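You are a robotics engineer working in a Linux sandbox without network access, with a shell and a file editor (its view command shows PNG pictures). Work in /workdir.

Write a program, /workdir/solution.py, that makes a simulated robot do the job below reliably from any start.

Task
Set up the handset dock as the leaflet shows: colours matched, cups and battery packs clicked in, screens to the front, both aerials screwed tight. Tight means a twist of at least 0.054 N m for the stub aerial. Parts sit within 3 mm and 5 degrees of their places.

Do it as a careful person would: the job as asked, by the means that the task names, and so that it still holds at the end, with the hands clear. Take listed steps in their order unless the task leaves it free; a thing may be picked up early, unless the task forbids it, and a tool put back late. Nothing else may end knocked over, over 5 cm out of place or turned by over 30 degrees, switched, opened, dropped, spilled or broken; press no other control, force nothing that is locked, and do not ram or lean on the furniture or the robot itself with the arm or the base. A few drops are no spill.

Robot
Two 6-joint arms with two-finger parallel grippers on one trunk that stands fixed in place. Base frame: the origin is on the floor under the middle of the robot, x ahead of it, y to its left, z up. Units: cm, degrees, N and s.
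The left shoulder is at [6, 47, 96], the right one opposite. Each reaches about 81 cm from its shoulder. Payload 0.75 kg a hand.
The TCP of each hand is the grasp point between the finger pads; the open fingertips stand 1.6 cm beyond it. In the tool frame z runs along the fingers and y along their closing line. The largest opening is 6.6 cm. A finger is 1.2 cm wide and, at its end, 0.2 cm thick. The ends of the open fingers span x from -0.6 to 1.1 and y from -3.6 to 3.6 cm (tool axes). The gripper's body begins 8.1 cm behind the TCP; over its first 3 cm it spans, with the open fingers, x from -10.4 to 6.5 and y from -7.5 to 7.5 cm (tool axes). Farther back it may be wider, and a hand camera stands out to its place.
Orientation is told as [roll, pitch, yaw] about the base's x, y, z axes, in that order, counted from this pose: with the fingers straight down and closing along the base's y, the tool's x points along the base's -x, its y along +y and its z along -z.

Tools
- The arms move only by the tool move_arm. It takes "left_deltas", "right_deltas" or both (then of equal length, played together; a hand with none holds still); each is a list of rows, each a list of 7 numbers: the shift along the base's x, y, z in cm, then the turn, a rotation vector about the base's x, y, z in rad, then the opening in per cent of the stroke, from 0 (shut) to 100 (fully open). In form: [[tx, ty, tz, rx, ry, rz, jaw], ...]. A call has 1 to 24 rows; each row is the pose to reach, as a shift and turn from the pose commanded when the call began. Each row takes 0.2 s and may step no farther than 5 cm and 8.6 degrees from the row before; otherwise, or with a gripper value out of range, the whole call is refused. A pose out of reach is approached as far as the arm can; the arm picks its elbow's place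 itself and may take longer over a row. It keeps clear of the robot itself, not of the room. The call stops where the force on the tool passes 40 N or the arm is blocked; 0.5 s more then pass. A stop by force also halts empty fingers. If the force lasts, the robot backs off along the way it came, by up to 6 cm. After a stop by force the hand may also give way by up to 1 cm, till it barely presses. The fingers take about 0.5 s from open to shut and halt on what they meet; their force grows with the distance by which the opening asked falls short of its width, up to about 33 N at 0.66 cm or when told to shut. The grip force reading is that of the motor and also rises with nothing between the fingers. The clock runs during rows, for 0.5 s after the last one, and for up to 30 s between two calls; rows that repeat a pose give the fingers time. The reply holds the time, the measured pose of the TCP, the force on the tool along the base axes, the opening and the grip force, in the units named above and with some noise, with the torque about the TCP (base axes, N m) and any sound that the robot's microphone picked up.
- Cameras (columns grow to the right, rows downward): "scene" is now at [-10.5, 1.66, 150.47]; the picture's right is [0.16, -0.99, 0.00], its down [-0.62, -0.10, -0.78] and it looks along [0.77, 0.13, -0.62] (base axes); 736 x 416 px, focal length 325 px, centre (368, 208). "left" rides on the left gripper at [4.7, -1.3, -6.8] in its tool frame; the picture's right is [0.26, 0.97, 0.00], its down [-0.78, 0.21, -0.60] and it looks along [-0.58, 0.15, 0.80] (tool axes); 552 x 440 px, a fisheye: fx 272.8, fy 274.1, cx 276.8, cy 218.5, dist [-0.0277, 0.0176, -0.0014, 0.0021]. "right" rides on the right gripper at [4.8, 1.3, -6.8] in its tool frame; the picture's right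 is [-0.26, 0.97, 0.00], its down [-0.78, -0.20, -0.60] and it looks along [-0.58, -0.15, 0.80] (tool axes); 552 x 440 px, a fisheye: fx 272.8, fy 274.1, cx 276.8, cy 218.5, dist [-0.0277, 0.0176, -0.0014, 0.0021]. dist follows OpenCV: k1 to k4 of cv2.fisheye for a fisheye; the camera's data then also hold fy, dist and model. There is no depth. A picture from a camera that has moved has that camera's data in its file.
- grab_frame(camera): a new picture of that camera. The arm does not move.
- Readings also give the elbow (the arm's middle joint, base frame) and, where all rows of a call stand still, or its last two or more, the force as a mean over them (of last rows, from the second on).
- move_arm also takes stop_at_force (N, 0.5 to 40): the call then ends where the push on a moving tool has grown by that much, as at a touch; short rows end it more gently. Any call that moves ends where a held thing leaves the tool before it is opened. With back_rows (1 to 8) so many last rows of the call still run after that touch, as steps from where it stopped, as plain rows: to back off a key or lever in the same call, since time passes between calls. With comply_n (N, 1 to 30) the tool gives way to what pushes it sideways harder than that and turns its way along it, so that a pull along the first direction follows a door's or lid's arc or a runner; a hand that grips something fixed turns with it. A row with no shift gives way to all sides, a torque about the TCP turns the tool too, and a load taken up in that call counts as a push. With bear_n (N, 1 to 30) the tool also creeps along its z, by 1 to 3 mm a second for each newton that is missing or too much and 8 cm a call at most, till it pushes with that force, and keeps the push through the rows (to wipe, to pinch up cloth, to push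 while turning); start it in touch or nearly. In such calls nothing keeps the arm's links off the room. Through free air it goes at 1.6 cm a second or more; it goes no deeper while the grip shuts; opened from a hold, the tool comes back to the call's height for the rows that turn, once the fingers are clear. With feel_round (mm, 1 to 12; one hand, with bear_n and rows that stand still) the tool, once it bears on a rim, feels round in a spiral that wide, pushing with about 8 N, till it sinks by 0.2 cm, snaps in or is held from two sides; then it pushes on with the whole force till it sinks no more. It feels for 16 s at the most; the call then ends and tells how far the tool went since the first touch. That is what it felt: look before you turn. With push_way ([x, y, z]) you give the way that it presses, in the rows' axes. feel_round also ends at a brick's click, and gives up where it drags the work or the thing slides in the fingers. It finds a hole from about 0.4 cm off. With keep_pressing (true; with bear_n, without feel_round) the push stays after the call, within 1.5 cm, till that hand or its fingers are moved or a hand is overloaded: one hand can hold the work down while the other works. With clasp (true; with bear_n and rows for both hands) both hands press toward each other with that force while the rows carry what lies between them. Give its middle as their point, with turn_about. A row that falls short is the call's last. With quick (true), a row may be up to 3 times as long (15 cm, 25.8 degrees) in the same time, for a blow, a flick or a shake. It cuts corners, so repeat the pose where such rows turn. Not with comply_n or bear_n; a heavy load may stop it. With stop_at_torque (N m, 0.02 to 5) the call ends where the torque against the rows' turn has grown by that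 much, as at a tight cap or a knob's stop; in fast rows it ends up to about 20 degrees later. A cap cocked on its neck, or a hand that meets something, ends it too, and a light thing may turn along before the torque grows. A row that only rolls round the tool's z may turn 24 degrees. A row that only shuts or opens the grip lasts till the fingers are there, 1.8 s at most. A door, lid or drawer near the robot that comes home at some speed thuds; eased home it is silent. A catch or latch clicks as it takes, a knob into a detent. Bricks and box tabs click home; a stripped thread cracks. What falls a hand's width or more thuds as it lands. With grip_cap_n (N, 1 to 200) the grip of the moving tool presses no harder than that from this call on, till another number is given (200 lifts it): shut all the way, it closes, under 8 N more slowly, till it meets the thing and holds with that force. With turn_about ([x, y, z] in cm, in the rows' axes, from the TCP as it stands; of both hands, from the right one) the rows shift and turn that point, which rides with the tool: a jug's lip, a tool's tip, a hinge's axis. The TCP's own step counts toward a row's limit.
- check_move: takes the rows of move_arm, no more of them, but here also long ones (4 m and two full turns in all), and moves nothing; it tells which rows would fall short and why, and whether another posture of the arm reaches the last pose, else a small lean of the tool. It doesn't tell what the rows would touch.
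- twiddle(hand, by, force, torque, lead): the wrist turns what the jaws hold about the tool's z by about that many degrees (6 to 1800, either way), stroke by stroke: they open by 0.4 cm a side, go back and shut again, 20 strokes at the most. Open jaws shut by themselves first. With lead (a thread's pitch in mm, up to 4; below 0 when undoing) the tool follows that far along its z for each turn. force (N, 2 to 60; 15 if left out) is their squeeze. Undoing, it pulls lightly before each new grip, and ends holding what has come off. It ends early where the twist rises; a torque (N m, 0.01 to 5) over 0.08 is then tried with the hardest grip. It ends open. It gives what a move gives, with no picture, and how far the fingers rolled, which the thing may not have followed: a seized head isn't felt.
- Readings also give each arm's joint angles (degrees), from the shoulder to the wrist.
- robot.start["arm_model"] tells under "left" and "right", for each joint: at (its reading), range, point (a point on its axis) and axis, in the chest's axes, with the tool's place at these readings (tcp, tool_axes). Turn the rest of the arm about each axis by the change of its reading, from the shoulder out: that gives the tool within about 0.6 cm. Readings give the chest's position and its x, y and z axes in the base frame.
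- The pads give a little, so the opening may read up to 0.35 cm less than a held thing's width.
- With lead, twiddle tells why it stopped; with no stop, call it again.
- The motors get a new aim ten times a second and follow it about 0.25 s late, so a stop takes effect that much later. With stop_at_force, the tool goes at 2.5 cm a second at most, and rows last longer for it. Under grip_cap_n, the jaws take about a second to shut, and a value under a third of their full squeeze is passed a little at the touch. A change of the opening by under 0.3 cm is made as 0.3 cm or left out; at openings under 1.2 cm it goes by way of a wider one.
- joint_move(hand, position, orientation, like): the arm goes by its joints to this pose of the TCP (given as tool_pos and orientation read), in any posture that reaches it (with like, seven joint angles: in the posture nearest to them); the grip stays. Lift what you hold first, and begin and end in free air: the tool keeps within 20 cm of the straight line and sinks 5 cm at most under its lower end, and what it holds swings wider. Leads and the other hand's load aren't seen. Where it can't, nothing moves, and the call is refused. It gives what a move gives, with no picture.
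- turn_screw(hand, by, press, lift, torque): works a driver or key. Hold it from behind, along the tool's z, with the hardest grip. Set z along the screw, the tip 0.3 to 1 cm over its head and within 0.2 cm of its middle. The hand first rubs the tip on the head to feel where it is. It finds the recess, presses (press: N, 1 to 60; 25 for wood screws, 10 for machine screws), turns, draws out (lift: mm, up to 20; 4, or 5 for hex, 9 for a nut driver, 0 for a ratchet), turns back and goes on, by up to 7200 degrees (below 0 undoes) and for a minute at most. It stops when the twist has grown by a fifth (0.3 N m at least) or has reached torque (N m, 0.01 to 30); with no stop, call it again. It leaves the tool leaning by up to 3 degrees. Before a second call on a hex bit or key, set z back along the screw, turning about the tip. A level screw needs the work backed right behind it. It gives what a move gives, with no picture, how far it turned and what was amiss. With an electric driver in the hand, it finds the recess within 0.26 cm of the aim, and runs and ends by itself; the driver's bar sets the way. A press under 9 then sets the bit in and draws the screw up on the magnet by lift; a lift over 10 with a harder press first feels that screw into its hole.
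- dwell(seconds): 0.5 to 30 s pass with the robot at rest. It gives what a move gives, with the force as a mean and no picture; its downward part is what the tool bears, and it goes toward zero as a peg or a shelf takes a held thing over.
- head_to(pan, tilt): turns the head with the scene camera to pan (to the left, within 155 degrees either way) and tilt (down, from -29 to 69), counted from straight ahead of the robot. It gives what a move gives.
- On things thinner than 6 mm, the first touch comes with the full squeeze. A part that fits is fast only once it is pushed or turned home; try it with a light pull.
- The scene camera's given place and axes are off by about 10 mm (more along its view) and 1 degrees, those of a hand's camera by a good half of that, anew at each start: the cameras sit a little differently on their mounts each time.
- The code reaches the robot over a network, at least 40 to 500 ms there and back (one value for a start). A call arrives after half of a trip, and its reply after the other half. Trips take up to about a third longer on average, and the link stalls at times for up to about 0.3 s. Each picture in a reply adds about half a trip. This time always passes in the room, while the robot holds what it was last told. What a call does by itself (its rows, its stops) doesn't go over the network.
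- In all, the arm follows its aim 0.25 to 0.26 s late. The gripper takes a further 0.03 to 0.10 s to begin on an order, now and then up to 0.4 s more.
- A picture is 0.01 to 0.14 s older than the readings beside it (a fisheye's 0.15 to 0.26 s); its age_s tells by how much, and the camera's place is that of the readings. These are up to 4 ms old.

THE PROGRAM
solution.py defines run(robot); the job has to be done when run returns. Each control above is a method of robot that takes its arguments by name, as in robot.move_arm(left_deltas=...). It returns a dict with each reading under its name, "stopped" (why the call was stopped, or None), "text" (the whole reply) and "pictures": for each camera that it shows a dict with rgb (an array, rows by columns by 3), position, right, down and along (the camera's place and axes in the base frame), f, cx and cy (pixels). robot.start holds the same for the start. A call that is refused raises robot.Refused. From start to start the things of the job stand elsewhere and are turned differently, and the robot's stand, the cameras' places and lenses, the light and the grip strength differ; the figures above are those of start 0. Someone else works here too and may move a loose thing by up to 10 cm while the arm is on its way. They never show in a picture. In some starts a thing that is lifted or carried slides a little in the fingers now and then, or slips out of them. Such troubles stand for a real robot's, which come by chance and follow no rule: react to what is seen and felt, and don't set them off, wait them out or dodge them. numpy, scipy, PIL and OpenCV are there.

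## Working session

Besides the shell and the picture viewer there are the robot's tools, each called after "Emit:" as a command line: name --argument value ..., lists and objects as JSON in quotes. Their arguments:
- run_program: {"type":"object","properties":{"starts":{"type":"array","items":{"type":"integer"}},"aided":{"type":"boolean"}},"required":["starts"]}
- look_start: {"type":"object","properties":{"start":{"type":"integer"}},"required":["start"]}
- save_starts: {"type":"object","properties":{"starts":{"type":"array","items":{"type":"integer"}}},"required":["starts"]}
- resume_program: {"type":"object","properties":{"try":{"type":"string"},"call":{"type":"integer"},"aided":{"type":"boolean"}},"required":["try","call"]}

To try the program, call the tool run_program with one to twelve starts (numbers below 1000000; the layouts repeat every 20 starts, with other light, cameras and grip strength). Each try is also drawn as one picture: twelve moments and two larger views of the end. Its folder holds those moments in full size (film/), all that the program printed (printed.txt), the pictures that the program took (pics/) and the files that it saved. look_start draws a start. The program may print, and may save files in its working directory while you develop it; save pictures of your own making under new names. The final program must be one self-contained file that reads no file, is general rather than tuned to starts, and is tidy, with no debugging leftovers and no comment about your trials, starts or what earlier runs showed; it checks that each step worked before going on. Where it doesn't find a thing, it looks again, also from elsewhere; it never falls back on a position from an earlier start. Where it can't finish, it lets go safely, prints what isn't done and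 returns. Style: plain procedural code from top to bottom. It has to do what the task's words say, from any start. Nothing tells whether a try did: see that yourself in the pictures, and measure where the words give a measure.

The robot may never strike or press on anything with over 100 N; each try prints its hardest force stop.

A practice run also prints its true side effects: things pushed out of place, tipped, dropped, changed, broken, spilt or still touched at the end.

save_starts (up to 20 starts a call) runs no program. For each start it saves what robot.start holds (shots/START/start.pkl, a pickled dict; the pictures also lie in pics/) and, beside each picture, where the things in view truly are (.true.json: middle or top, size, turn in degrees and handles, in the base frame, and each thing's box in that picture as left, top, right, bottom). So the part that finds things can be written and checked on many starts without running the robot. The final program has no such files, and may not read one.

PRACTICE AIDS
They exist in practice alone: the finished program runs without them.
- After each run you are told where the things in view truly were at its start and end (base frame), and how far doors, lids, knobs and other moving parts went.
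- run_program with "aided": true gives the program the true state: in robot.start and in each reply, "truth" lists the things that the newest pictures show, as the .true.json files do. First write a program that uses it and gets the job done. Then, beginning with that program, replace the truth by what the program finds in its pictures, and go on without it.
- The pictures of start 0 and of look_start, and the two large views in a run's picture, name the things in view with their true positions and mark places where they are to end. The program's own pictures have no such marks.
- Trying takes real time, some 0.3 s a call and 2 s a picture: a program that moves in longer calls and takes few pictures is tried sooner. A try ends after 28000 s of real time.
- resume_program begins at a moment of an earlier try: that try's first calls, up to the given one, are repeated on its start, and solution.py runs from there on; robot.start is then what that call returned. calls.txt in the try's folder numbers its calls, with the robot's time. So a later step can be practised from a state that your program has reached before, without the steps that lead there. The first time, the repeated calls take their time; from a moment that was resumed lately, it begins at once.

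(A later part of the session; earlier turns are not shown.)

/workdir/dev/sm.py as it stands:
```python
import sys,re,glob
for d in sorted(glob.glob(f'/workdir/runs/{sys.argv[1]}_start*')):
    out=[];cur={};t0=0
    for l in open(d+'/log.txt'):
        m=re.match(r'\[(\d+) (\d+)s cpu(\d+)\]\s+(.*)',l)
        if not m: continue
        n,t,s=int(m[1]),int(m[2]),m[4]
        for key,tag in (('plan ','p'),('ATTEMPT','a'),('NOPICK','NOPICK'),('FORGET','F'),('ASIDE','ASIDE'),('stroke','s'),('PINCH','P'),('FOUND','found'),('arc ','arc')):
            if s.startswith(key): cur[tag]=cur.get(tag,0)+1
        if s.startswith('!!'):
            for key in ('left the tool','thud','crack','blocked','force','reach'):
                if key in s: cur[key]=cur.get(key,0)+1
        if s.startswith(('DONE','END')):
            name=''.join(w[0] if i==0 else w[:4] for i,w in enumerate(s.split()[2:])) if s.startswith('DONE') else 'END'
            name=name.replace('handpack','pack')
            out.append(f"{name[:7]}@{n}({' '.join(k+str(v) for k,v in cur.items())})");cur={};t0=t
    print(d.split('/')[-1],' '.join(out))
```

Emit:
run_program --starts '[120,123,126,127,128,129,132,138,131,134,122,137]' --aided true

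```text
start 120: the program ran to its end; ended at 2005 s after 1352 calls; force stops 0; side effects: none; picture: runs/029_start120/film.png
truly, at the start (base frame, cm): blue handset middle [59.0, 31.5, 76.9], turned -88.0 degrees; blue stylus middle [46.2, -34.9, 81.0], turned -90.0 degrees; green handset middle [59.0, 40.0, 76.9], turned -92.0 degrees; green stylus middle [46.2, -23.9, 81.0], turned -90.0 degrees; yellow handset middle [59.0, 23.0, 76.9], turned -89.0 degrees; yellow stylus middle [46.2, -29.4, 81.0], turned -90.0 degrees; blue cup middle [63.0, -34.0, 77.7], turned -86.0 degrees; battery pack middle [44.5, 26.0, 76.5], turned -93.0 degrees; green cup middle [63.0, -23.5, 77.7], turned -93.0 degrees; battery pack middle [44.5, 18.0, 76.5], turned -88.0 degrees; yellow cup middle [54.5, -29.5, 77.7], turned -88.0 degrees; battery pack middle [44.5, 10.0, 76.5], turned -86.0 degrees; stub aerial middle [53.5, -21.5, 80.2], turned -90.0 degrees; stub aerial middle [53.5, -37.5, 80.2], turned -90.0 degrees; dock board middle [53.0, 1.0, 76.4], turned -90.0 degrees; charging dock middle [56.5, 1.0, 77.6], turned -90.0 degrees
truly, at the end (base frame, cm): blue handset middle [54.8, 12.3, 85.1], turned 93.0 degrees; blue stylus middle [51.8, 7.5, 81.3], turned -120.0 degrees; green handset middle [55.6, 2.4, 85.2], turned 94.0 degrees; green stylus middle [52.2, -2.8, 81.3], turned -55.0 degrees; yellow handset middle [56.1, -7.5, 85.1], turned 94.0 degrees; yellow stylus middle [52.7, -13.0, 81.3], turned -8.0 degrees; blue cup middle [54.8, 12.4, 79.9], turned -86.0 degrees; battery pack middle [56.9, 2.5, 85.9], turned 94.0 degrees; green cup middle [55.5, 2.4, 80.0], turned -86.0 degrees; battery pack middle [56.1, 12.4, 85.8],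 turned 93.0 degrees; yellow cup middle [56.1, -7.6, 79.9], turned -86.0 degrees; battery pack middle [57.4, -7.4, 85.8], turned 94.0 degrees; stub aerial middle [59.0, 16.5, 83.4], turned -115.0 degrees; stub aerial middle [60.9, -13.1, 83.4], turned -71.0 degrees; teal t-shirt middle [47.1, -58.6, 78.7], its own corners (two of the hem, then the upper outer ends) [[47.1, -66.6, 75.2], [46.0, -59.2, 75.1], [56.5, -53.7, 75.1], [38.9, -64.0, 75.1]], the middle of its top edge [48.4, -50.2, 75.5], 19% lying open
truly, parts that move: right drawer of the table slides from 0 (shut) to 310 (open) mm: 0 at the start, 0 to 0 on the way, 0 at the end; left drawer of the table slides from 0 (shut) to 310 (open) mm: 0 at the start, 0 to 0 on the way, 0 at the end; brown mailer left front ear turns from 90 (shut) to 0 (open) degrees: -0 at the start, -0 to -0 on the way, -0 at the end
The dock is set up.

start 123: the program ran to its end; ended at 1822 s after 853 calls; force stops 0; side effects: none; picture: runs/029_start123/film.png
truly, at the start (base frame, cm): blue handset middle [44.0, 26.5, 76.9], turned -88.0 degrees; blue stylus middle [31.2, -39.9, 81.0], turned -90.0 degrees; green handset middle [44.0, 35.0, 76.9], turned -92.0 degrees; green stylus middle [31.2, -28.9, 81.0], turned -90.0 degrees; yellow handset middle [44.0, 18.0, 76.9], turned -89.0 degrees; yellow stylus middle [31.2, -34.4, 81.0], turned -90.0 degrees; blue cup middle [48.0, -39.0, 77.7], turned -86.0 degrees; battery pack middle [29.5, 21.0, 76.5], turned -93.0 degrees; green cup middle [48.0, -28.5, 77.7], turned -93.0 degrees; battery pack middle [29.5, 13.0, 76.5], turned -88.0 degrees; yellow cup middle [39.5, -34.5, 77.7], turned -88.0 degrees; battery pack middle [30.7,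 4.8, 76.5], turned 32.0 degrees; stub aerial middle [38.5, -26.5, 80.2], turned -90.0 degrees; stub aerial middle [38.5, -42.5, 80.2], turned -90.0 degrees; charging dock middle [41.5, -4.0, 77.6], turned -90.0 degrees; dock board middle [38.0, -4.0, 76.4], turned -90.0 degrees
truly, at the end (base frame, cm): blue handset middle [41.2, 7.0, 85.1], turned 91.0 degrees; blue stylus middle [37.9, 1.9, 81.3], turned 124.0 degrees; green handset middle [41.3, -3.0, 85.1], turned 90.0 degrees; green stylus middle [37.9, -8.3, 81.3], turned -28.0 degrees; yellow handset middle [41.3, -13.0, 85.1], turned 90.0 degrees; yellow stylus middle [37.6, -18.3, 81.3], turned 8.0 degrees; blue cup middle [41.2, 7.0, 79.9], turned -90.0 degrees; battery pack middle [42.6, -3.0, 85.8], turned 90.0 degrees; green cup middle [41.2, -3.0, 79.9], turned -90.0 degrees; battery pack middle [42.5, 7.0, 85.8], turned 91.0 degrees; yellow cup middle [41.3, -13.0, 79.9], turned -89.0 degrees; battery pack middle [42.6, -13.0, 85.8], turned 90.0 degrees; stub aerial middle [45.6, 10.8, 83.4], turned -153.0 degrees; stub aerial middle [45.8, -18.8, 83.4], turned -27.0 degrees; teal t-shirt middle [32.1, -63.6, 78.7], its own corners (two of the hem, then the upper outer ends) [[32.0, -71.6, 75.2], [30.9, -64.2, 75.1], [41.4, -58.7, 75.1], [23.8, -69.0, 75.1]], the middle of its top edge [33.4, -55.2, 75.5], 19% lying open; washcloth middle [53.0, -59.8, 77.2], its own corners [[51.9, -64.6, 75.3], [59.1, -55.8, 75.3], [49.6, -57.7, 78.9], [43.7, -66.8, 75.3]], 28% lying open
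The dock is set up.

start 126: the program ran to its end; ended at 1914 s after 970 calls; force stops 0; side effects: none; picture: runs/029_start126/film.png
truly, at the start (base frame, cm): blue handset middle [49.0, 31.5, 76.9], turned -88.0 degrees; blue stylus middle [36.2, -34.9, 81.0], turned -90.0 degrees; green handset middle [49.0, 40.0, 76.9], turned -92.0 degrees; green stylus middle [36.2, -23.9, 81.0], turned -90.0 degrees; yellow handset middle [49.0, 23.0, 76.9], turned -89.0 degrees; yellow stylus middle [36.2, -29.4, 81.0], turned -90.0 degrees; blue cup middle [53.0, -34.0, 77.7], turned -86.0 degrees; battery pack middle [33.4, 25.1, 76.5], turned 179.0 degrees; green cup middle [53.0, -23.5, 77.7], turned -93.0 degrees; battery pack middle [34.5, 18.0, 76.5], turned -88.0 degrees; yellow cup middle [44.5, -29.5, 77.7], turned -88.0 degrees; battery pack middle [34.5, 10.0, 76.5], turned -86.0 degrees; stub aerial middle [43.5, -21.5, 80.2], turned -90.0 degrees; stub aerial middle [43.5, -37.5, 80.2], turned -90.0 degrees; charging dock middle [46.5, 1.0, 77.6], turned -90.0 degrees; dock board middle [43.0, 1.0, 76.4], turned -90.0 degrees
truly, at the end (base frame, cm): blue handset middle [44.7, 12.1, 85.1], turned 94.0 degrees; blue stylus middle [41.6, 6.9, 81.3], turned -174.0 degrees; green handset middle [45.2, 2.1, 85.2], turned 93.0 degrees; green stylus middle [42.0, -3.1, 81.3], turned -61.0 degrees; yellow handset middle [45.9, -7.9, 85.1], turned 94.0 degrees; yellow stylus middle [42.9, -13.0, 81.3], turned -53.0 degrees; blue cup middle [44.7, 12.1, 79.9], turned -86.0 degrees; battery pack middle [46.5, 2.2, 85.9], turned 93.0 degrees; green cup middle [45.3, 2.1, 80.0], turned -87.0 degrees; battery pack middle [46.0,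 12.1, 85.8], turned 94.0 degrees; yellow cup middle [45.9, -7.9, 79.9], turned -86.0 degrees; battery pack middle [47.2, -7.8, 85.8], turned 94.0 degrees; stub aerial middle [48.9, 16.1, 83.4], turned -91.0 degrees; stub aerial middle [50.7, -13.4, 83.4], turned -38.0 degrees; teal t-shirt middle [37.1, -58.6, 78.7], its own corners (two of the hem, then the upper outer ends) [[37.1, -66.6, 75.2], [36.0, -59.2, 75.1], [46.5, -53.7, 75.1], [28.9, -64.0, 75.1]], the middle of its top edge [38.4, -50.2, 75.5], 19% lying open; washcloth middle [58.0, -54.8, 77.2], its own corners [[56.9, -59.6, 75.3], [64.1, -50.8, 75.3], [54.6, -52.7, 78.9], [48.7, -61.8, 75.3]], 28% lying open
truly, parts that move: left drawer of the table slides from 0 (shut) to 310 (open) mm: 0 at the start, 0 to 0 on the way, 0 at the end; right drawer of the table slides from 0 (shut) to 310 (open) mm: 0 at the start, 0 to 0 on the way, 0 at the end
The dock is set up.

start 127: the program ran to its end; ended at 2438 s after 1411 calls; force stops 0; side effects: none; picture: runs/029_start127/film.png
truly, at the start (base frame, cm): blue handset middle [59.0, 31.5, 76.9], turned -88.0 degrees; blue stylus middle [46.2, -34.9, 81.0], turned -90.0 degrees; green handset middle [60.9, 39.2, 76.9], turned -83.0 degrees; green stylus middle [46.2, -23.9, 81.0], turned -90.0 degrees; yellow handset middle [59.0, 23.0, 76.9], turned -89.0 degrees; yellow stylus middle [46.2, -29.4, 81.0], turned -90.0 degrees; blue cup middle [62.0, -32.2, 77.7], turned -72.0 degrees; battery pack middle [43.6, 24.2, 76.5], turned 89.0 degrees; green cup middle [63.0, -23.5, 77.7], turned -93.0 degrees; battery pack middle [44.5, 18.0, 76.5], turned -88.0 degrees; yellow cup middle [54.5, -29.5, 77.7], turned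 -88.0 degrees; battery pack middle [44.5, 10.0, 76.5], turned -86.0 degrees; stub aerial middle [53.5, -21.5, 80.2], turned -90.0 degrees; stub aerial middle [53.5, -37.5, 80.2], turned -90.0 degrees; dock board middle [53.0, 1.0, 76.4], turned -90.0 degrees; charging dock middle [56.5, 1.0, 77.6], turned -90.0 degrees
truly, at the end (base frame, cm): blue handset middle [56.2, 12.6, 85.1], turned 90.0 degrees; blue stylus middle [52.9, 8.0, 81.3], turned 146.0 degrees; green handset middle [56.3, 2.6, 85.1], turned 91.0 degrees; green stylus middle [52.9, -2.0, 81.3], turned -56.0 degrees; yellow handset middle [56.3, -7.3, 85.1], turned 90.0 degrees; yellow stylus middle [53.0, -12.3, 81.3], turned -79.0 degrees; blue cup middle [56.3, 12.7, 79.9], turned -90.0 degrees; battery pack middle [57.6, 2.7, 85.8], turned 91.0 degrees; green cup middle [56.3, 2.7, 79.9], turned -90.0 degrees; yellow cup middle [56.3, -7.3, 79.9], turned -90.0 degrees; battery pack middle [57.6, -7.3, 85.8], turned 90.0 degrees; stub aerial middle [60.7, 16.5, 83.4], turned -131.0 degrees; stub aerial middle [60.7, -13.1, 83.4], turned -87.0 degrees; teal t-shirt middle [47.1, -58.6, 78.7], its own corners (two of the hem, then the upper outer ends) [[47.0, -66.6, 75.2], [46.0, -59.2, 75.1], [56.4, -53.7, 75.1], [38.8, -64.0, 75.1]], the middle of its top edge [48.4, -50.3, 75.5], 19% lying open
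truly, parts that move: left drawer of the table slides from 0 (shut) to 310 (open) mm: 0 at the start, 0 to 0 on the way, 0 at the end; right drawer of the table slides from 0 (shut) to 310 (open) mm: 0 at the start, 0 to 0 on the way, 0 at the end
The dock is set up.

start 128: the program ran to its end; ended at 1741 s after 973 calls; force stops 0; side effects: none; picture: runs/029_start128/film.png
truly, at the start (base frame, cm): blue handset middle [49.0, 36.5, 76.9], turned -88.0 degrees; blue stylus middle [36.2, -29.9, 81.0], turned -90.0 degrees; green handset middle [49.0, 45.0, 76.9], turned -92.0 degrees; green stylus middle [36.2, -18.9, 81.0], turned -90.0 degrees; yellow handset middle [49.0, 28.0, 76.9], turned -89.0 degrees; yellow stylus middle [36.2, -24.4, 81.0], turned -90.0 degrees; blue cup middle [53.9, -30.2, 77.7], turned -55.0 degrees; battery pack middle [32.5, 31.7, 76.5], turned 144.0 degrees; green cup middle [53.0, -18.5, 77.7], turned -93.0 degrees; battery pack middle [34.5, 23.0, 76.5], turned -88.0 degrees; yellow cup middle [44.5, -24.5, 77.7], turned -88.0 degrees; battery pack middle [34.5, 15.0, 76.5], turned -86.0 degrees; stub aerial middle [43.5, -16.5, 80.2], turned -90.0 degrees; stub aerial middle [43.5, -32.5, 80.2], turned -90.0 degrees; charging dock middle [46.5, 6.0, 77.6], turned -90.0 degrees; dock board middle [43.0, 6.0, 76.4], turned -90.0 degrees
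truly, at the end (base frame, cm): blue handset middle [46.2, 16.8, 85.1], turned 90.0 degrees; blue stylus middle [42.5, 12.1, 81.3], turned -20.0 degrees; green handset middle [46.2, 6.8, 85.1], turned 90.0 degrees; green stylus middle [42.3, 2.1, 81.3], turned -56.0 degrees; yellow handset middle [46.1, -3.1, 85.1], turned 90.0 degrees; yellow stylus middle [42.3, -7.9, 81.3], turned -11.0 degrees; blue cup middle [46.2, 16.8, 79.9], turned -90.0 degrees; green cup middle [46.2, 6.8, 79.9], turned -90.0 degrees; yellow cup middle [46.2, -3.2, 79.9], turned -90.0 degrees; battery pack middle [47.4, -3.1, 85.8], turned 90.0 degrees; stub aerial middle [50.6, -9.0, 83.4], turned -51.0 degrees; teal t-shirt middle [37.1, -53.6, 78.7], its own corners (two of the hem, then the upper outer ends) [[37.0, -61.6, 75.2], [36.0, -54.2, 75.1], [46.4, -48.7, 75.1], [28.8, -59.0, 75.1]], the middle of its top edge [38.4, -45.2, 75.5], 19% lying open; washcloth middle [58.0, -49.8, 77.2], its own corners [[56.9, -54.6, 75.3], [64.1, -45.8, 75.3], [54.6, -47.7, 78.9], [48.7, -56.8, 75.3]], 28% lying open
truly, parts that move: left drawer of the table slides from 0 (shut) to 310 (open) mm: 0 at the start, 0 to 0 on the way, 0 at the end; right drawer of the table slides from 0 (shut) to 310 (open) mm: 0 at the start, 0 to 0 on the way, 0 at the end
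The dock is set up.

start 129: the program ran to its end; ended at 2230 s after 1179 calls; force stops 0; side effects: none; picture: runs/029_start129/film.png
truly, at the start (base frame, cm): blue handset middle [59.0, 31.5, 76.9], turned -88.0 degrees; blue stylus middle [46.2, -34.9, 81.0], turned -90.0 degrees; green handset middle [57.9, 40.9, 76.9], turned 113.0 degrees; green stylus middle [46.2, -23.9, 81.0], turned -90.0 degrees; yellow handset middle [59.0, 23.0, 76.9], turned -89.0 degrees; yellow stylus middle [46.2, -29.4, 81.0], turned -90.0 degrees; blue cup middle [62.2, -33.3, 77.7], turned -124.0 degrees; battery pack middle [44.5, 26.0, 76.5], turned -93.0 degrees; green cup middle [63.0, -23.5, 77.7], turned -93.0 degrees; battery pack middle [44.5, 18.0, 76.5], turned -88.0 degrees; yellow cup middle [54.5, -29.5, 77.7], turned -88.0 degrees; battery pack middle [44.5, 10.0, 76.5], turned -86.0 degrees; stub aerial middle [53.5, -21.5, 80.2], turned -90.0 degrees; stub aerial middle [53.5, -37.5, 80.2], turned -90.0 degrees; charging dock middle [56.5, 1.0, 77.6], turned -90.0 degrees; dock board middle [53.0, 1.0, 76.4], turned -90.0 degrees
truly, at the end (base frame, cm): blue handset middle [55.7, 12.6, 85.1], turned 92.0 degrees; blue stylus middle [52.6, 7.8, 81.3], turned -121.0 degrees; green handset middle [56.2, 2.6, 85.1], turned 93.0 degrees; green stylus middle [53.0, -2.2, 81.3], turned -54.0 degrees; yellow handset middle [56.6, -7.3, 85.1], turned 92.0 degrees; yellow stylus middle [53.2, -12.5, 81.3], turned -77.0 degrees; blue cup middle [55.7, 12.6, 79.9], turned -88.0 degrees; battery pack middle [57.5, 2.6, 85.8], turned 93.0 degrees; green cup middle [56.1, 2.6, 79.9], turned -87.0 degrees; battery pack middle [57.0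, 12.6, 85.8], turned 92.0 degrees; yellow cup middle [56.6, -7.4, 79.9], turned -88.0 degrees; battery pack middle [57.9, -7.2, 85.8], turned 92.0 degrees; stub aerial middle [59.9, 16.6, 83.4], turned -108.0 degrees; stub aerial middle [61.2, -13.0, 83.4], turned -56.0 degrees; teal t-shirt middle [47.1, -58.6, 78.7], its own corners (two of the hem, then the upper outer ends) [[47.1, -66.6, 75.2], [46.0, -59.2, 75.1], [56.5, -53.7, 75.1], [38.9, -64.0, 75.1]], the middle of its top edge [48.4, -50.2, 75.5], 19% lying open
truly, parts that move: left drawer of the table slides from 0 (shut) to 310 (open) mm: 0 at the start, 0 to 0 on the way, 0 at the end; right drawer of the table slides from 0 (shut) to 310 (open) mm: 0 at the start, 0 to 0 on the way, 0 at the end; brown mailer left front ear turns from 90 (shut) to 0 (open) degrees: -0 at the start, -0 to -0 on the way, -0 at the end
The dock is set up.

start 132: the program ran to its end; ended at 1758 s after 988 calls; force stops 0; side effects: none; picture: runs/029_start132/film.png
truly, at the start (base frame, cm): blue handset middle [49.0, 26.5, 76.9], turned -88.0 degrees; blue stylus middle [36.2, -39.9, 81.0], turned -90.0 degrees; green handset middle [49.0, 35.0, 76.9], turned -92.0 degrees; green stylus middle [36.2, -28.9, 81.0], turned -90.0 degrees; yellow handset middle [49.0, 18.0, 76.9], turned -89.0 degrees; yellow stylus middle [36.2, -34.4, 81.0], turned -90.0 degrees; blue cup middle [53.0, -39.0, 77.7], turned -86.0 degrees; battery pack middle [34.5, 21.0, 76.5], turned -93.0 degrees; green cup middle [53.0, -28.5, 77.7], turned -93.0 degrees; battery pack middle [33.7, 11.6, 76.5], turned 77.0 degrees; yellow cup middle [43.5, -33.1, 77.7], turned 179.0 degrees; battery pack middle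 [34.5, 5.0, 76.5], turned -86.0 degrees; stub aerial middle [43.5, -26.5, 80.2], turned -90.0 degrees; stub aerial middle [43.5, -42.5, 80.2], turned -90.0 degrees; charging dock middle [46.5, -4.0, 77.6], turned -90.0 degrees; dock board middle [43.0, -4.0, 76.4], turned -90.0 degrees
truly, at the end (base frame, cm): blue handset middle [43.9, 7.2, 85.1], turned 95.0 degrees; blue stylus middle [41.1, 1.7, 81.3], turned 17.0 degrees; green handset middle [44.9, -2.8, 85.1], turned 96.0 degrees; green stylus middle [41.8, -8.0, 81.3], turned -61.0 degrees; yellow handset middle [46.0, -12.7, 85.1], turned 96.0 degrees; yellow stylus middle [42.9, -17.7, 81.3], turned 62.0 degrees; blue cup middle [43.9, 7.2, 79.9], turned -84.0 degrees; battery pack middle [46.2, -2.6, 85.8], turned 96.0 degrees; green cup middle [44.9, -2.7, 79.9], turned -84.0 degrees; yellow cup middle [45.9, -12.7, 79.9], turned -84.0 degrees; battery pack middle [47.2, -12.6, 85.8], turned 96.0 degrees; stub aerial middle [47.9, 11.4, 83.4], turned -132.0 degrees; stub aerial middle [50.9, -18.0, 83.4], turned 17.0 degrees; teal t-shirt middle [37.1, -63.6, 78.7], its own corners (two of the hem, then the upper outer ends) [[37.0, -71.6, 75.2], [35.9, -64.2, 75.1], [46.4, -58.7, 75.1], [28.8, -69.0, 75.1]], the middle of its top edge [38.4, -55.2, 75.5], 19% lying open; washcloth middle [58.0, -59.8, 77.2], its own corners [[56.9, -64.6, 75.3], [64.1, -55.8, 75.3], [54.6, -57.7, 78.9], [48.7, -66.8, 75.3]], 28% lying open
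truly, parts that move: left drawer of the table slides from 0 (shut) to 310 (open) mm: 0 at the start, 0 to 0 on the way, 0 at the end; right drawer of the table slides from 0 (shut) to 310 (open) mm: 0 at the start, 0 to 0 on the way, 0 at the end
The dock is set up.

start 138: the program ran to its end; ended at 1511 s after 864 calls; force stops 0; side effects: none; picture: runs/029_start138/film.png
truly, at the start (base frame, cm): blue handset middle [44.0, 31.5, 76.9], turned -88.0 degrees; blue stylus middle [31.2, -34.9, 81.0], turned -90.0 degrees; green handset middle [44.0, 40.0, 76.9], turned -92.0 degrees; green stylus middle [31.2, -23.9, 81.0], turned -90.0 degrees; yellow handset middle [44.0, 23.0, 76.9], turned -89.0 degrees; yellow stylus middle [31.2, -29.4, 81.0], turned -90.0 degrees; blue cup middle [48.0, -34.0, 77.7], turned -86.0 degrees; battery pack middle [29.5, 26.0, 76.5], turned -93.0 degrees; green cup middle [48.0, -23.5, 77.7], turned -93.0 degrees; battery pack middle [29.5, 18.0, 76.5], turned -88.0 degrees; yellow cup middle [39.5, -29.5, 77.7], turned -88.0 degrees; battery pack middle [29.5, 10.0, 76.5], turned -86.0 degrees; stub aerial middle [38.5, -21.5, 80.2], turned -90.0 degrees; stub aerial middle [38.5, -37.5, 80.2], turned -90.0 degrees; charging dock middle [41.5, 1.0, 77.6], turned -90.0 degrees; dock board middle [38.0, 1.0, 76.4], turned -90.0 degrees
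truly, at the end (base frame, cm): blue handset middle [41.3, 12.0, 85.1], turned 90.0 degrees; blue stylus middle [37.7, 6.9, 81.3], turned 13.0 degrees; green handset middle [41.4, 2.0, 85.1], turned 91.0 degrees; green stylus middle [37.7, -3.0, 81.3], turned -75.0 degrees; yellow handset middle [41.5, -8.0, 85.1], turned 91.0 degrees; yellow stylus middle [37.9, -13.0, 81.3], turned 57.0 degrees; blue cup middle [41.3, 12.0, 79.9], turned -90.0 degrees; battery pack middle [42.7, 2.0, 85.8], turned 91.0 degrees; green cup middle [41.3, 2.0, 79.9], turned -89.0 degrees; yellow cup middle [41.4, -8.0, 79.9], turned -89.0 degrees; battery pack middle [42.8, -8.0, 85.8], turned 91.0 degrees; stub aerial middle [45.6, 15.8, 83.4], turned -151.0 degrees; stub aerial middle [45.9, -13.8, 83.4], turned -16.0 degrees; teal t-shirt middle [32.1, -58.6, 78.7], its own corners (two of the hem, then the upper outer ends) [[32.0, -66.6, 75.2], [31.0, -59.2, 75.1], [41.4, -53.7, 75.1], [23.8, -64.0, 75.1]], the middle of its top edge [33.4, -50.2, 75.5], 19% lying open; washcloth middle [53.0, -54.8, 77.2], its own corners [[51.9, -59.6, 75.3], [59.1, -50.8, 75.3], [49.6, -52.7, 78.9], [43.7, -61.8, 75.3]], 28% lying open
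The dock is set up.

start 131: the program ran to its end; ended at 2276 s after 1271 calls; force stops 0; side effects: none; picture: runs/029_start131/film.png
truly, at the start (base frame, cm): blue handset middle [59.0, 26.5, 76.9], turned -88.0 degrees; blue stylus middle [46.2, -39.9, 81.0], turned -90.0 degrees; green handset middle [57.7, 36.3, 76.9], turned 103.0 degrees; green stylus middle [46.2, -28.9, 81.0], turned -90.0 degrees; yellow handset middle [59.0, 18.0, 76.9], turned -89.0 degrees; yellow stylus middle [46.2, -34.4, 81.0], turned -90.0 degrees; blue cup middle [63.0, -39.0, 77.7], turned -86.0 degrees; battery pack middle [44.5, 21.0, 76.5], turned -93.0 degrees; green cup middle [63.0, -28.5, 77.7], turned -93.0 degrees; battery pack middle [44.5, 13.0, 76.5], turned -88.0 degrees; yellow cup middle [54.5, -34.5, 77.7], turned -88.0 degrees; battery pack middle [44.5, 5.0, 76.5], turned -86.0 degrees; stub aerial middle [53.5, -26.5, 80.2], turned -90.0 degrees; stub aerial middle [53.5, -42.5, 80.2], turned -90.0 degrees; dock board middle [53.0, -4.0, 76.4], turned -90.0 degrees; charging dock middle [56.5, -4.0, 77.6], turned -90.0 degrees
truly, at the end (base frame, cm): blue handset middle [56.2, 7.6, 85.1], turned 90.0 degrees; blue stylus middle [52.9, 2.9, 81.3], turned -34.0 degrees; green handset middle [56.2, -2.4, 85.1], turned 90.0 degrees; green stylus middle [52.8, -7.1, 81.3], turned -46.0 degrees; yellow handset middle [56.2, -12.3, 85.1], turned 90.0 degrees; yellow stylus middle [52.8, -17.6, 81.3], turned -79.0 degrees; blue cup middle [56.2, 7.6, 79.9], turned -90.0 degrees; battery pack middle [57.5, -2.4, 85.8], turned 90.0 degrees; green cup middle [56.2, -2.4, 79.9], turned -90.0 degrees; battery pack middle [57.5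, 7.6, 85.8], turned 90.0 degrees; yellow cup middle [56.2, -12.4, 79.9], turned -90.0 degrees; battery pack middle [57.5, -12.3, 85.8], turned 90.0 degrees; stub aerial middle [60.6, 11.4, 83.4], turned -69.0 degrees; stub aerial middle [60.6, -18.2, 83.4], turned -74.0 degrees; teal t-shirt middle [47.1, -63.6, 78.7], its own corners (two of the hem, then the upper outer ends) [[47.0, -71.6, 75.2], [45.9, -64.2, 75.1], [56.4, -58.7, 75.1], [38.8, -69.0, 75.1]], the middle of its top edge [48.4, -55.3, 75.5], 19% lying open
truly, parts that move: left drawer of the table slides from 0 (shut) to 310 (open) mm: 0 at the start, 0 to 0 on the way, 0 at the end; right drawer of the table slides from 0 (shut) to 310 (open) mm: 0 at the start, 0 to 0 on the way, 0 at the end
The dock is set up.

start 134: the program crashed; ended at 1953 s after 1167 calls; force stops 0; side effects: none; picture: runs/029_start134/film.png
truly, at the start (base frame, cm): blue handset middle [59.0, 26.5, 76.9], turned -88.0 degrees; blue stylus middle [46.2, -39.9, 81.0], turned -90.0 degrees; green handset middle [59.0, 35.0, 76.9], turned -92.0 degrees; green stylus middle [46.2, -28.9, 81.0], turned -90.0 degrees; yellow handset middle [59.0, 18.0, 76.9], turned -89.0 degrees; yellow stylus middle [46.2, -34.4, 81.0], turned -90.0 degrees; blue cup middle [63.2, -40.8, 77.7], turned 136.0 degrees; battery pack middle [44.5, 21.0, 76.5], turned -93.0 degrees; green cup middle [63.0, -28.5, 77.7], turned -93.0 degrees; battery pack middle [44.5, 13.0, 76.5], turned -88.0 degrees; yellow cup middle [54.5, -34.5, 77.7], turned -88.0 degrees; battery pack middle [44.5, 5.0, 76.5], turned -86.0 degrees; stub aerial middle [53.5, -26.5, 80.2], turned -90.0 degrees; stub aerial middle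 [53.5, -42.5, 80.2], turned -90.0 degrees; dock board middle [53.0, -4.0, 76.4], turned -90.0 degrees; right drawer of the table middle [54.8, -34.0, 65.5], slid to 0.0 (shut 0.0, open 31.0)
truly, at the end (base frame, cm): blue handset middle [56.3, 7.3, 85.1], turned 91.0 degrees; blue stylus middle [52.8, 2.2, 81.3], turned -39.0 degrees; green handset middle [56.5, -2.6, 85.1], turned 92.0 degrees; green stylus middle [53.3, -8.0, 81.3], turned -55.0 degrees; yellow handset middle [56.7, -12.6, 85.1], turned 91.0 degrees; yellow stylus middle [53.5, -18.0, 81.3], turned -55.0 degrees; blue cup middle [56.3, 7.3, 79.9], turned -89.0 degrees; battery pack middle [57.9, -2.6, 85.8], turned 90.0 degrees; green cup middle [56.5, -2.7, 79.9], turned -88.0 degrees; battery pack middle [57.6, 7.3, 85.8], turned 91.0 degrees; yellow cup middle [56.7, -12.7, 79.9], turned -89.0 degrees; battery pack middle [58.0, -12.6, 85.8], turned 91.0 degrees; stub aerial middle [60.6, 11.2, 83.4], turned -119.0 degrees; stub aerial middle [61.3, -18.4, 83.4], turned -81.0 degrees; charging dock middle [56.5, -3.7, 77.6], turned -89.0 degrees; dock board middle [53.2, -4.1, 76.4], turned -90.0 degrees
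truly, parts that move: right drawer of the table slides from 0 (shut) to 310 (open) mm: 0 at the start, 0 to 0 on the way, 0 at the end; left drawer of the table slides from 0 (shut) to 310 (open) mm: 0 at the start, 0 to 0 on the way, 0 at the end; brown mailer left front ear turns from 90 (shut) to 0 (open) degrees: -0 at the start, -0 to -0 on the way, -0 at the end
Traceback (most recent call last):
  File "solution.py", line 2297, in run
    dev_end(steps)  # DEV
    ~~~~~~~^^^^^^^
  File "solution.py", line 226, in dev_end
    dev_note('   final', t['name'], t['centre'] - LINK['origin'], 'yaw', t.get('yaw', 0) + 90, 'tilt', t.get('tilt'))
                                                  ~~~~^^^^^^^^^^
KeyError: 'origin'

start 122: the program ran to its end; ended at 2096 s after 1143 calls; force stops 0; side effects: none; picture: runs/029_start122/film.png
truly, at the start (base frame, cm): blue handset middle [44.0, 31.5, 76.9], turned -88.0 degrees; blue stylus middle [31.2, -34.9, 81.0], turned -90.0 degrees; green handset middle [44.0, 40.0, 76.9], turned -92.0 degrees; green stylus middle [31.2, -23.9, 81.0], turned -90.0 degrees; yellow handset middle [44.0, 23.0, 76.9], turned -89.0 degrees; yellow stylus middle [31.2, -29.4, 81.0], turned -90.0 degrees; blue cup middle [48.0, -34.0, 77.7], turned -86.0 degrees; battery pack middle [29.5, 26.0, 76.5], turned -93.0 degrees; green cup middle [48.0, -23.5, 77.7], turned -93.0 degrees; battery pack middle [29.5, 18.0, 76.5], turned -88.0 degrees; yellow cup middle [39.5, -29.5, 77.7], turned -88.0 degrees; battery pack middle [29.5, 10.0, 76.5], turned -86.0 degrees; stub aerial middle [38.5, -21.5, 80.2], turned -90.0 degrees; stub aerial middle [38.5, -37.5, 80.2], turned -90.0 degrees; charging dock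 middle [41.5, 1.0, 77.6], turned -90.0 degrees; dock board middle [38.0, 1.0, 76.4], turned -90.0 degrees
truly, at the end (base frame, cm): blue handset middle [41.7, 12.0, 85.1], turned 97.0 degrees; blue stylus middle [38.5, 6.9, 81.3], turned 19.0 degrees; green handset middle [43.0, 2.1, 85.1], turned 97.0 degrees; green stylus middle [40.3, -3.0, 81.3], turned -31.0 degrees; yellow handset middle [44.2, -7.7, 85.1], turned 98.0 degrees; yellow stylus middle [41.7, -13.4, 81.3], turned -26.0 degrees; blue cup middle [41.7, 12.1, 79.9], turned -83.0 degrees; battery pack middle [44.3, 2.3, 85.8], turned 97.0 degrees; green cup middle [43.0, 2.2, 79.9], turned -82.0 degrees; battery pack middle [43.0, 12.2, 85.8], turned 97.0 degrees; yellow cup middle [44.3, -7.7, 79.9], turned -82.0 degrees; battery pack middle [45.5, -7.5, 85.8], turned 98.0 degrees; stub aerial middle [45.6, 16.4, 83.4], turned -172.0 degrees; stub aerial middle [49.4, -12.9, 83.4], turned 7.0 degrees; teal t-shirt middle [32.1, -58.6, 78.7], its own corners (two of the hem, then the upper outer ends) [[32.0, -66.6, 75.2], [31.0, -59.2, 75.1], [41.4, -53.7, 75.1], [23.8, -64.0, 75.1]], the middle of its top edge [33.4, -50.2, 75.5], 19% lying open; washcloth middle [53.0, -54.8, 77.2], its own corners [[51.9, -59.6, 75.3], [59.1, -50.8, 75.3], [49.6, -52.7, 78.9], [43.7, -61.8, 75.3]], 28% lying open
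The dock is set up.

start 137: the program ran to its end; ended at 1844 s after 945 calls; force stops 0; side effects: none; picture: runs/029_start137/film.png
truly, at the start (base frame, cm): blue handset middle [49.0, 26.5, 76.9], turned -88.0 degrees; blue stylus middle [36.2, -39.9, 81.0], turned -90.0 degrees; green handset middle [49.0, 35.0, 76.9], turned -92.0 degrees; green stylus middle [36.2, -28.9, 81.0], turned -90.0 degrees; yellow handset middle [49.0, 18.0, 76.9], turned -89.0 degrees; yellow stylus middle [36.2, -34.4, 81.0], turned -90.0 degrees; blue cup middle [53.1, -37.3, 77.7], turned 83.0 degrees; battery pack middle [34.5, 21.0, 76.5], turned -93.0 degrees; green cup middle [53.0, -28.5, 77.7], turned -93.0 degrees; battery pack middle [33.1, 13.4, 76.5], turned -90.0 degrees; yellow cup middle [44.5, -34.5, 77.7], turned -88.0 degrees; battery pack middle [34.5, 5.0, 76.5], turned -86.0 degrees; stub aerial middle [43.5, -26.5, 80.2], turned -90.0 degrees; stub aerial middle [43.5, -42.5, 80.2], turned -90.0 degrees; charging dock middle [46.5, -4.0, 77.6], turned -90.0 degrees; dock board middle [43.0, -4.0, 76.4], turned -90.0 degrees
truly, at the end (base frame, cm): blue handset middle [44.3, 7.0, 85.1], turned 95.0 degrees; blue stylus middle [41.1, 1.7, 81.3], turned 4.0 degrees; green handset middle [45.1, -2.9, 85.1], turned 95.0 degrees; green stylus middle [42.0, -8.2, 81.3], turned -48.0 degrees; yellow handset middle [46.1, -12.8, 85.1], turned 95.0 degrees; yellow stylus middle [42.7, -18.0, 81.3], turned 61.0 degrees; blue cup middle [44.2, 7.1, 79.9], turned -85.0 degrees; battery pack middle [46.5, -2.8, 85.8], turned 95.0 degrees; green cup middle [45.1, -2.9, 79.9], turned -85.0 degrees; yellow cup middle [46.1, -12.8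, 79.9], turned -85.0 degrees; battery pack middle [47.4, -12.7, 85.8], turned 95.0 degrees; stub aerial middle [48.3, 11.3, 83.4], turned -54.0 degrees; stub aerial middle [51.0, -18.2, 83.4], turned -32.0 degrees; teal t-shirt middle [37.1, -63.6, 78.7], its own corners (two of the hem, then the upper outer ends) [[37.1, -71.6, 75.2], [36.0, -64.2, 75.1], [46.5, -58.7, 75.1], [28.9, -69.0, 75.1]], the middle of its top edge [38.4, -55.2, 75.5], 19% lying open; washcloth middle [58.0, -59.8, 77.2], its own corners [[56.9, -64.6, 75.3], [64.1, -55.8, 75.3], [54.6, -57.7, 78.9], [48.7, -66.8, 75.3]], 28% lying open
truly, parts that move: left drawer of the table slides from 0 (shut) to 310 (open) mm: 0 at the start, 0 to 0 on the way, 0 at the end; right drawer of the table slides from 0 (shut) to 310 (open) mm: 0 at the start, 0 to 0 on the way, 0 at the end
The dock is set up.
```

```bash
cd /workdir; cp -r src keep/src_b029; python3 dev/sm.py 029 2>&1 | cut -c1-260
```

```text
029_start120 tdockan@66() gcup@141(p3 left the tool1 ASIDE1 NOPICK1 a1) bcup@204(p2 a1) ycup@258(p2 a1) ghand@350(p4 a2) bhand@477(p5 left the tool1 ASIDE1 F2 found1 a3) yhand@600(p5 a2) gpack@620(P1) bpack@634(P1) ypack@649(P1) gstyl@682(p1 a1) ystyl@710(p1 a
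029_start122 tdockan@100(F1 found1) gcup@135(p1 a1) bcup@196(p2 a1) ycup@238(p2 F2 NOPICK1 found1 a1) ghand@323(p4 a2) bhand@414(p4 a2) yhand@506(p4 a2) gpack@520(P1) bpack@538(P1) ypack@554(P1) gstyl@584(p1 a1) ystyl@613(p1 a1) bstyl@645(p1 a1) laeri@783(p2 a
029_start123 tdockan@70() gcup@107(p1 a1) bcup@140(p1 a1) ycup@173(p1 a1) ghand@260(p4 a2) bhand@347(p4 a2) yhand@449(p4 a3) gpack@464(P1) bpack@479(P1) ypack@495(P1) gstyl@521(p1 a1) ystyl@554(p1 a1) bstyl@588(p1 a1) laeri@728(p2 a1 arc1 s17) raeri@844(p1 a2 
029_start126 tdockan@69() gcup@131(p3 NOPICK1 a1) bcup@188(p2 a1) ycup@221(p1 a1) ghand@304(p4 a2) bhand@389(p4 a2) yhand@498(p5 left the tool1 ASIDE1 F2 found1 a2) gpack@515(P1) bpack@529(P1) ypack@544(P1) gstyl@573(p1 a1) ystyl@602(p1 a1) bstyl@649(p2 NOPICK
029_start127 tdockan@66() gcup@121(p2 a1) bcup@211(p4 F2 NOPICK1 found1 a1) ycup@267(p2 a1) ghand@353(p4 a2) bhand@438(p4 a2) yhand@644(p7 a5 left the tool1 ASIDE2 F2 found1) gpack@664(P1) bpack@678(P1) ypack@693(P1) gstyl@727(p1 a1) ystyl@761(p2 NOPICK1 a1) b
029_start128 tdockan@68() gcup@100(p1 a1) bcup@158(p2 a1) ycup@194(p1 a1) ghand@285(p4 a2) bhand@384(p4 a3) yhand@474(p4 a2) gpack@492(P1) bpack@507(P1) ypack@522(P1) gstyl@551(p1 a1) ystyl@580(p1 a1) bstyl@611(p1 a1) laeri@811(p2 a2 arc1 s26) raeri@965(p1 a2 
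029_start129 tdockan@74(F1 found1) gcup@134(p2 a1) bcup@203(p3 NOPICK1 a1) ycup@262(p2 a1) ghand@350(p4 a2) bhand@434(p4 a2) yhand@545(p5 a2) gpack@567(P1) bpack@581(P1) ypack@596(P1) gstyl@627(p1 a1) ystyl@656(p1 a1) bstyl@691(p2 NOPICK1 a1) laeri@960(p2 a2 a
029_start131 tdockan@69() gcup@129(p2 a1) bcup@195(p2 a1) ycup@229(p1 a1) ghand@355(p4 a4) bhand@465(p5 a2) yhand@586(p7 NOPICK2 a2) gpack@603(P1) bpack@620(P1) ypack@636(P1) gstyl@666(p1 a1) ystyl@695(p1 a1) bstyl@729(p1 a1) laeri@1041(p2 a1 arc1 s47) raeri@1
029_start132 tdockan@103(F1 found1) gcup@136(p1 a1) bcup@195(p2 a1) ycup@250(p2 a1) ghand@339(p4 a2) bhand@423(p4 a2) yhand@515(p4 a2) gpack@532(P1) bpack@550(P1) ypack@565(P1) gstyl@595(p1 a1) ystyl@622(p1 a1) bstyl@655(p1 a1) laeri@867(p2 a1 arc1 s32) raeri@
029_start134 tdockan@69() gcup@123(p2 a1) bcup@185(p2 a1) ycup@219(p1 a1) ghand@305(p4 a2) bhand@400(p4 a2) yhand@513(p5 a2) gpack@530(P1) bpack@546(P1) ypack@560(P1) gstyl@596(p1 a1) ystyl@624(p1 a1) bstyl@655(p1 a1) laeri@952(p2 a1 arc1 s47) raeri@1163(p1 a1
029_start137 tdockan@67() gcup@106(p2 NOPICK1 a1) bcup@167(p2 a1) ycup@201(p1 a1) ghand@287(p4 a2) bhand@376(p4 a2) yhand@468(p4 a2) gpack@485(P1) bpack@500(P1) ypack@516(P1) gstyl@546(p1 a1) ystyl@577(p1 a1) bstyl@610(p1 a1) laeri@801(p2 a1 arc1 s26) raeri@93
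029_start138 tdockan@68() gcup@101(p1 a1) bcup@162(p3 NOPICK1 a1) ycup@196(p1 a1) ghand@285(p4 a2) bhand@371(p4 a2) yhand@474(p4 a3) gpack@488(P1) bpack@503(P1) ypack@518(P1) gstyl@546(p1 a1) ystyl@577(p1 a1) bstyl@608(p1 a1) laeri@743(p2 a1 arc1 s17) raeri@85
```

```bash
cd /workdir; python3 dev/aer2.py 029 2>&1 | cut -c1-260; cat dev/aer2.py
```

```text
029_start120 true total 1437 counted at end of thread 1486.73 stops before .........1.............1......... after 00012010010 dock [-0.8 0.7 2. ] yaw 4.0 tilt 0
029_start120 true total 1439 counted at end of thread 1473.59 stops before ................................ after 0120000123 dock [-1. 0.4 2. ] yaw 4.0 tilt 0
029_start122 true total 1438 counted at end of thread 1440.09 stops before .............. after 123 dock [-0.1 0. 2. ] yaw 0.0 tilt 0
029_start122 true total 76 counted at end of thread 99.78 stops before  after 000 dock [-0.1 0. 2. ] yaw 0.0 tilt 0
029_start122 true total 1433 counted at end of thread 1426.25 stops before ............................... after 00100000001000 dock [1.5 0.2 2. ] yaw 7.0 tilt 0
029_start122 true total 0 counted at end of thread 1860.96 stops before  after 0 dock [1.6 0.2 2. ] yaw 7.0 tilt 0
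029_start123 true total 1439 counted at end of thread 1437.75 stops before .............. after 123 dock [-0.3 0. 2. ] yaw 0.0 tilt 0
029_start123 true total 1441 counted at end of thread 1439.79 stops before ............ after 123 dock [-0.2 0. 2. ] yaw 0.0 tilt 0
029_start126 true total 1435 counted at end of thread 1456.99 stops before .................... after 120123 dock [-1. 0.2 2. ] yaw 4.0 tilt 0
029_start126 true total 1441 counted at end of thread 1484.03 stops before ............... after 123 dock [-1.1 0.1 2. ] yaw 3.0 tilt 0
029_start127 true total 1439 counted at end of thread 1474.0 stops before ................................ after 0000000000 dock [-0.1 0.7 2. ] yaw 1.0 tilt 0
029_start127 true total 1438 counted at end of thread 1438.8 stops before .................................... after 123 dock [-0.2 0.7 2. ] yaw 0.0 tilt 0
029_start128 true total 1438 counted at end of thread 1442.15 stops before ................. after 120120123 dock [-0.2 0. 2. ] yaw 0.0 tilt 0
029_start128 true total 1438 counted at end of thread 1426.26 stops before ................ after 1234 dock [-0.3 -0.2 2. ] yaw 0.0 tilt 0
029_start129 true total 1432 counted at end of thread 1446.26 stops before ............................... after 01200123 dock [-0.4 0.7 2. ] yaw 2.0 tilt 0
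029_start129 true total 1437 counted at end of thread 1458.3 stops before 1............................... after 0123 dock [-0.3 0.6 2. ] yaw 2.0 tilt 0
029_start131 true total 1439 counted at end of thread 1471.13 stops before .................................... after 00000000000 dock [-0.1 0.7 2. ] yaw 1.0 tilt 0
029_start131 true total 1441 counted at end of thread 1479.09 stops before ............................. after 12000123 dock [-0.3 0.6 2. ] yaw 0.0 tilt 0
029_start132 true total 1434 counted at end of thread 1446.75 stops before ...................... after 1201001000 dock [-1.5 0.3 2. ] yaw 6.0 tilt 0
029_start132 true total 1441 counted at end of thread 1442.21 stops before ............ after 123 dock [-1.5 0.3 2. ] yaw 6.0 tilt 0
029_start134 true total 0 counted at end of thread None stops before  after  dock None
029_start134 true total 0 counted at end of thread None stops before  after  dock None
029_start137 true total 1433 counted at end of thread 1496.42 stops before ...................... after 0123 dock [-1.2 0.1 2. ] yaw 5.0 tilt 0
029_start137 true total 1440 counted at end of thread 1465.47 stops before ............ after 1201201 dock [-1.3 0.1 2. ] yaw 5.0 tilt 0
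029_start138 true total 1441 counted at end of thread 1445.43 stops before .............. after 123 dock [-0.1 0. 2. ] yaw 0.0 tilt 0
029_start138 true total 1439 counted at end of thread 1446.69 stops before ............ after 123 dock [-0.1 0. 2. ] yaw 0.0 tilt 0
import sys,re,glob
for d in sorted(sum([glob.glob(f'/workdir/runs/{a}_start*') for a in sys.argv[1:]],[])):
    rows=[];last=None
    def flush():
        global rows
        if rows:
            rows=[r for r in rows if r[1] is not None]
            tot=sum(r[1] for r in rows); c=0;k=0
            for k,r in enumerate(rows):
                c+=r[1]
                if c>=tot-12: break
            print(d.split('/')[-1],'true total',tot,'counted at end of thread',rows[k][3] if rows else None,'stops before',''.join(r[2] for r in rows[:k]).replace('0','.'),'after',''.join(r[2] for r in rows[k:]), 'dock',dock)
        rows=[]
    dock=None
    for l in open(d+'/log.txt'):
        if '] arc' in l: flush()
        elif 'stroke EXTRA' in l: pass
        elif 'stroke' in l:
            w=l.split('stroke')[1].split(); rows.append([round(float(w[0])-float(w[1])),None,w[3],w[2]])
        elif 'TRUTH' in l and 'aerial' in l:
            y=float(re.search(r'yaw (\S+)',l).group(1))
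            if rows and rows[-1][1] is None: rows[-1][1]=round((last-y+60)%360-60)
            last=y
        elif 'TRUTH' in l and 'dock' in l: dock=re.sub(r' +',' ',re.sub(r'mine-true.*yaw','yaw',l.split('dock')[1].strip()))
    flush()
```

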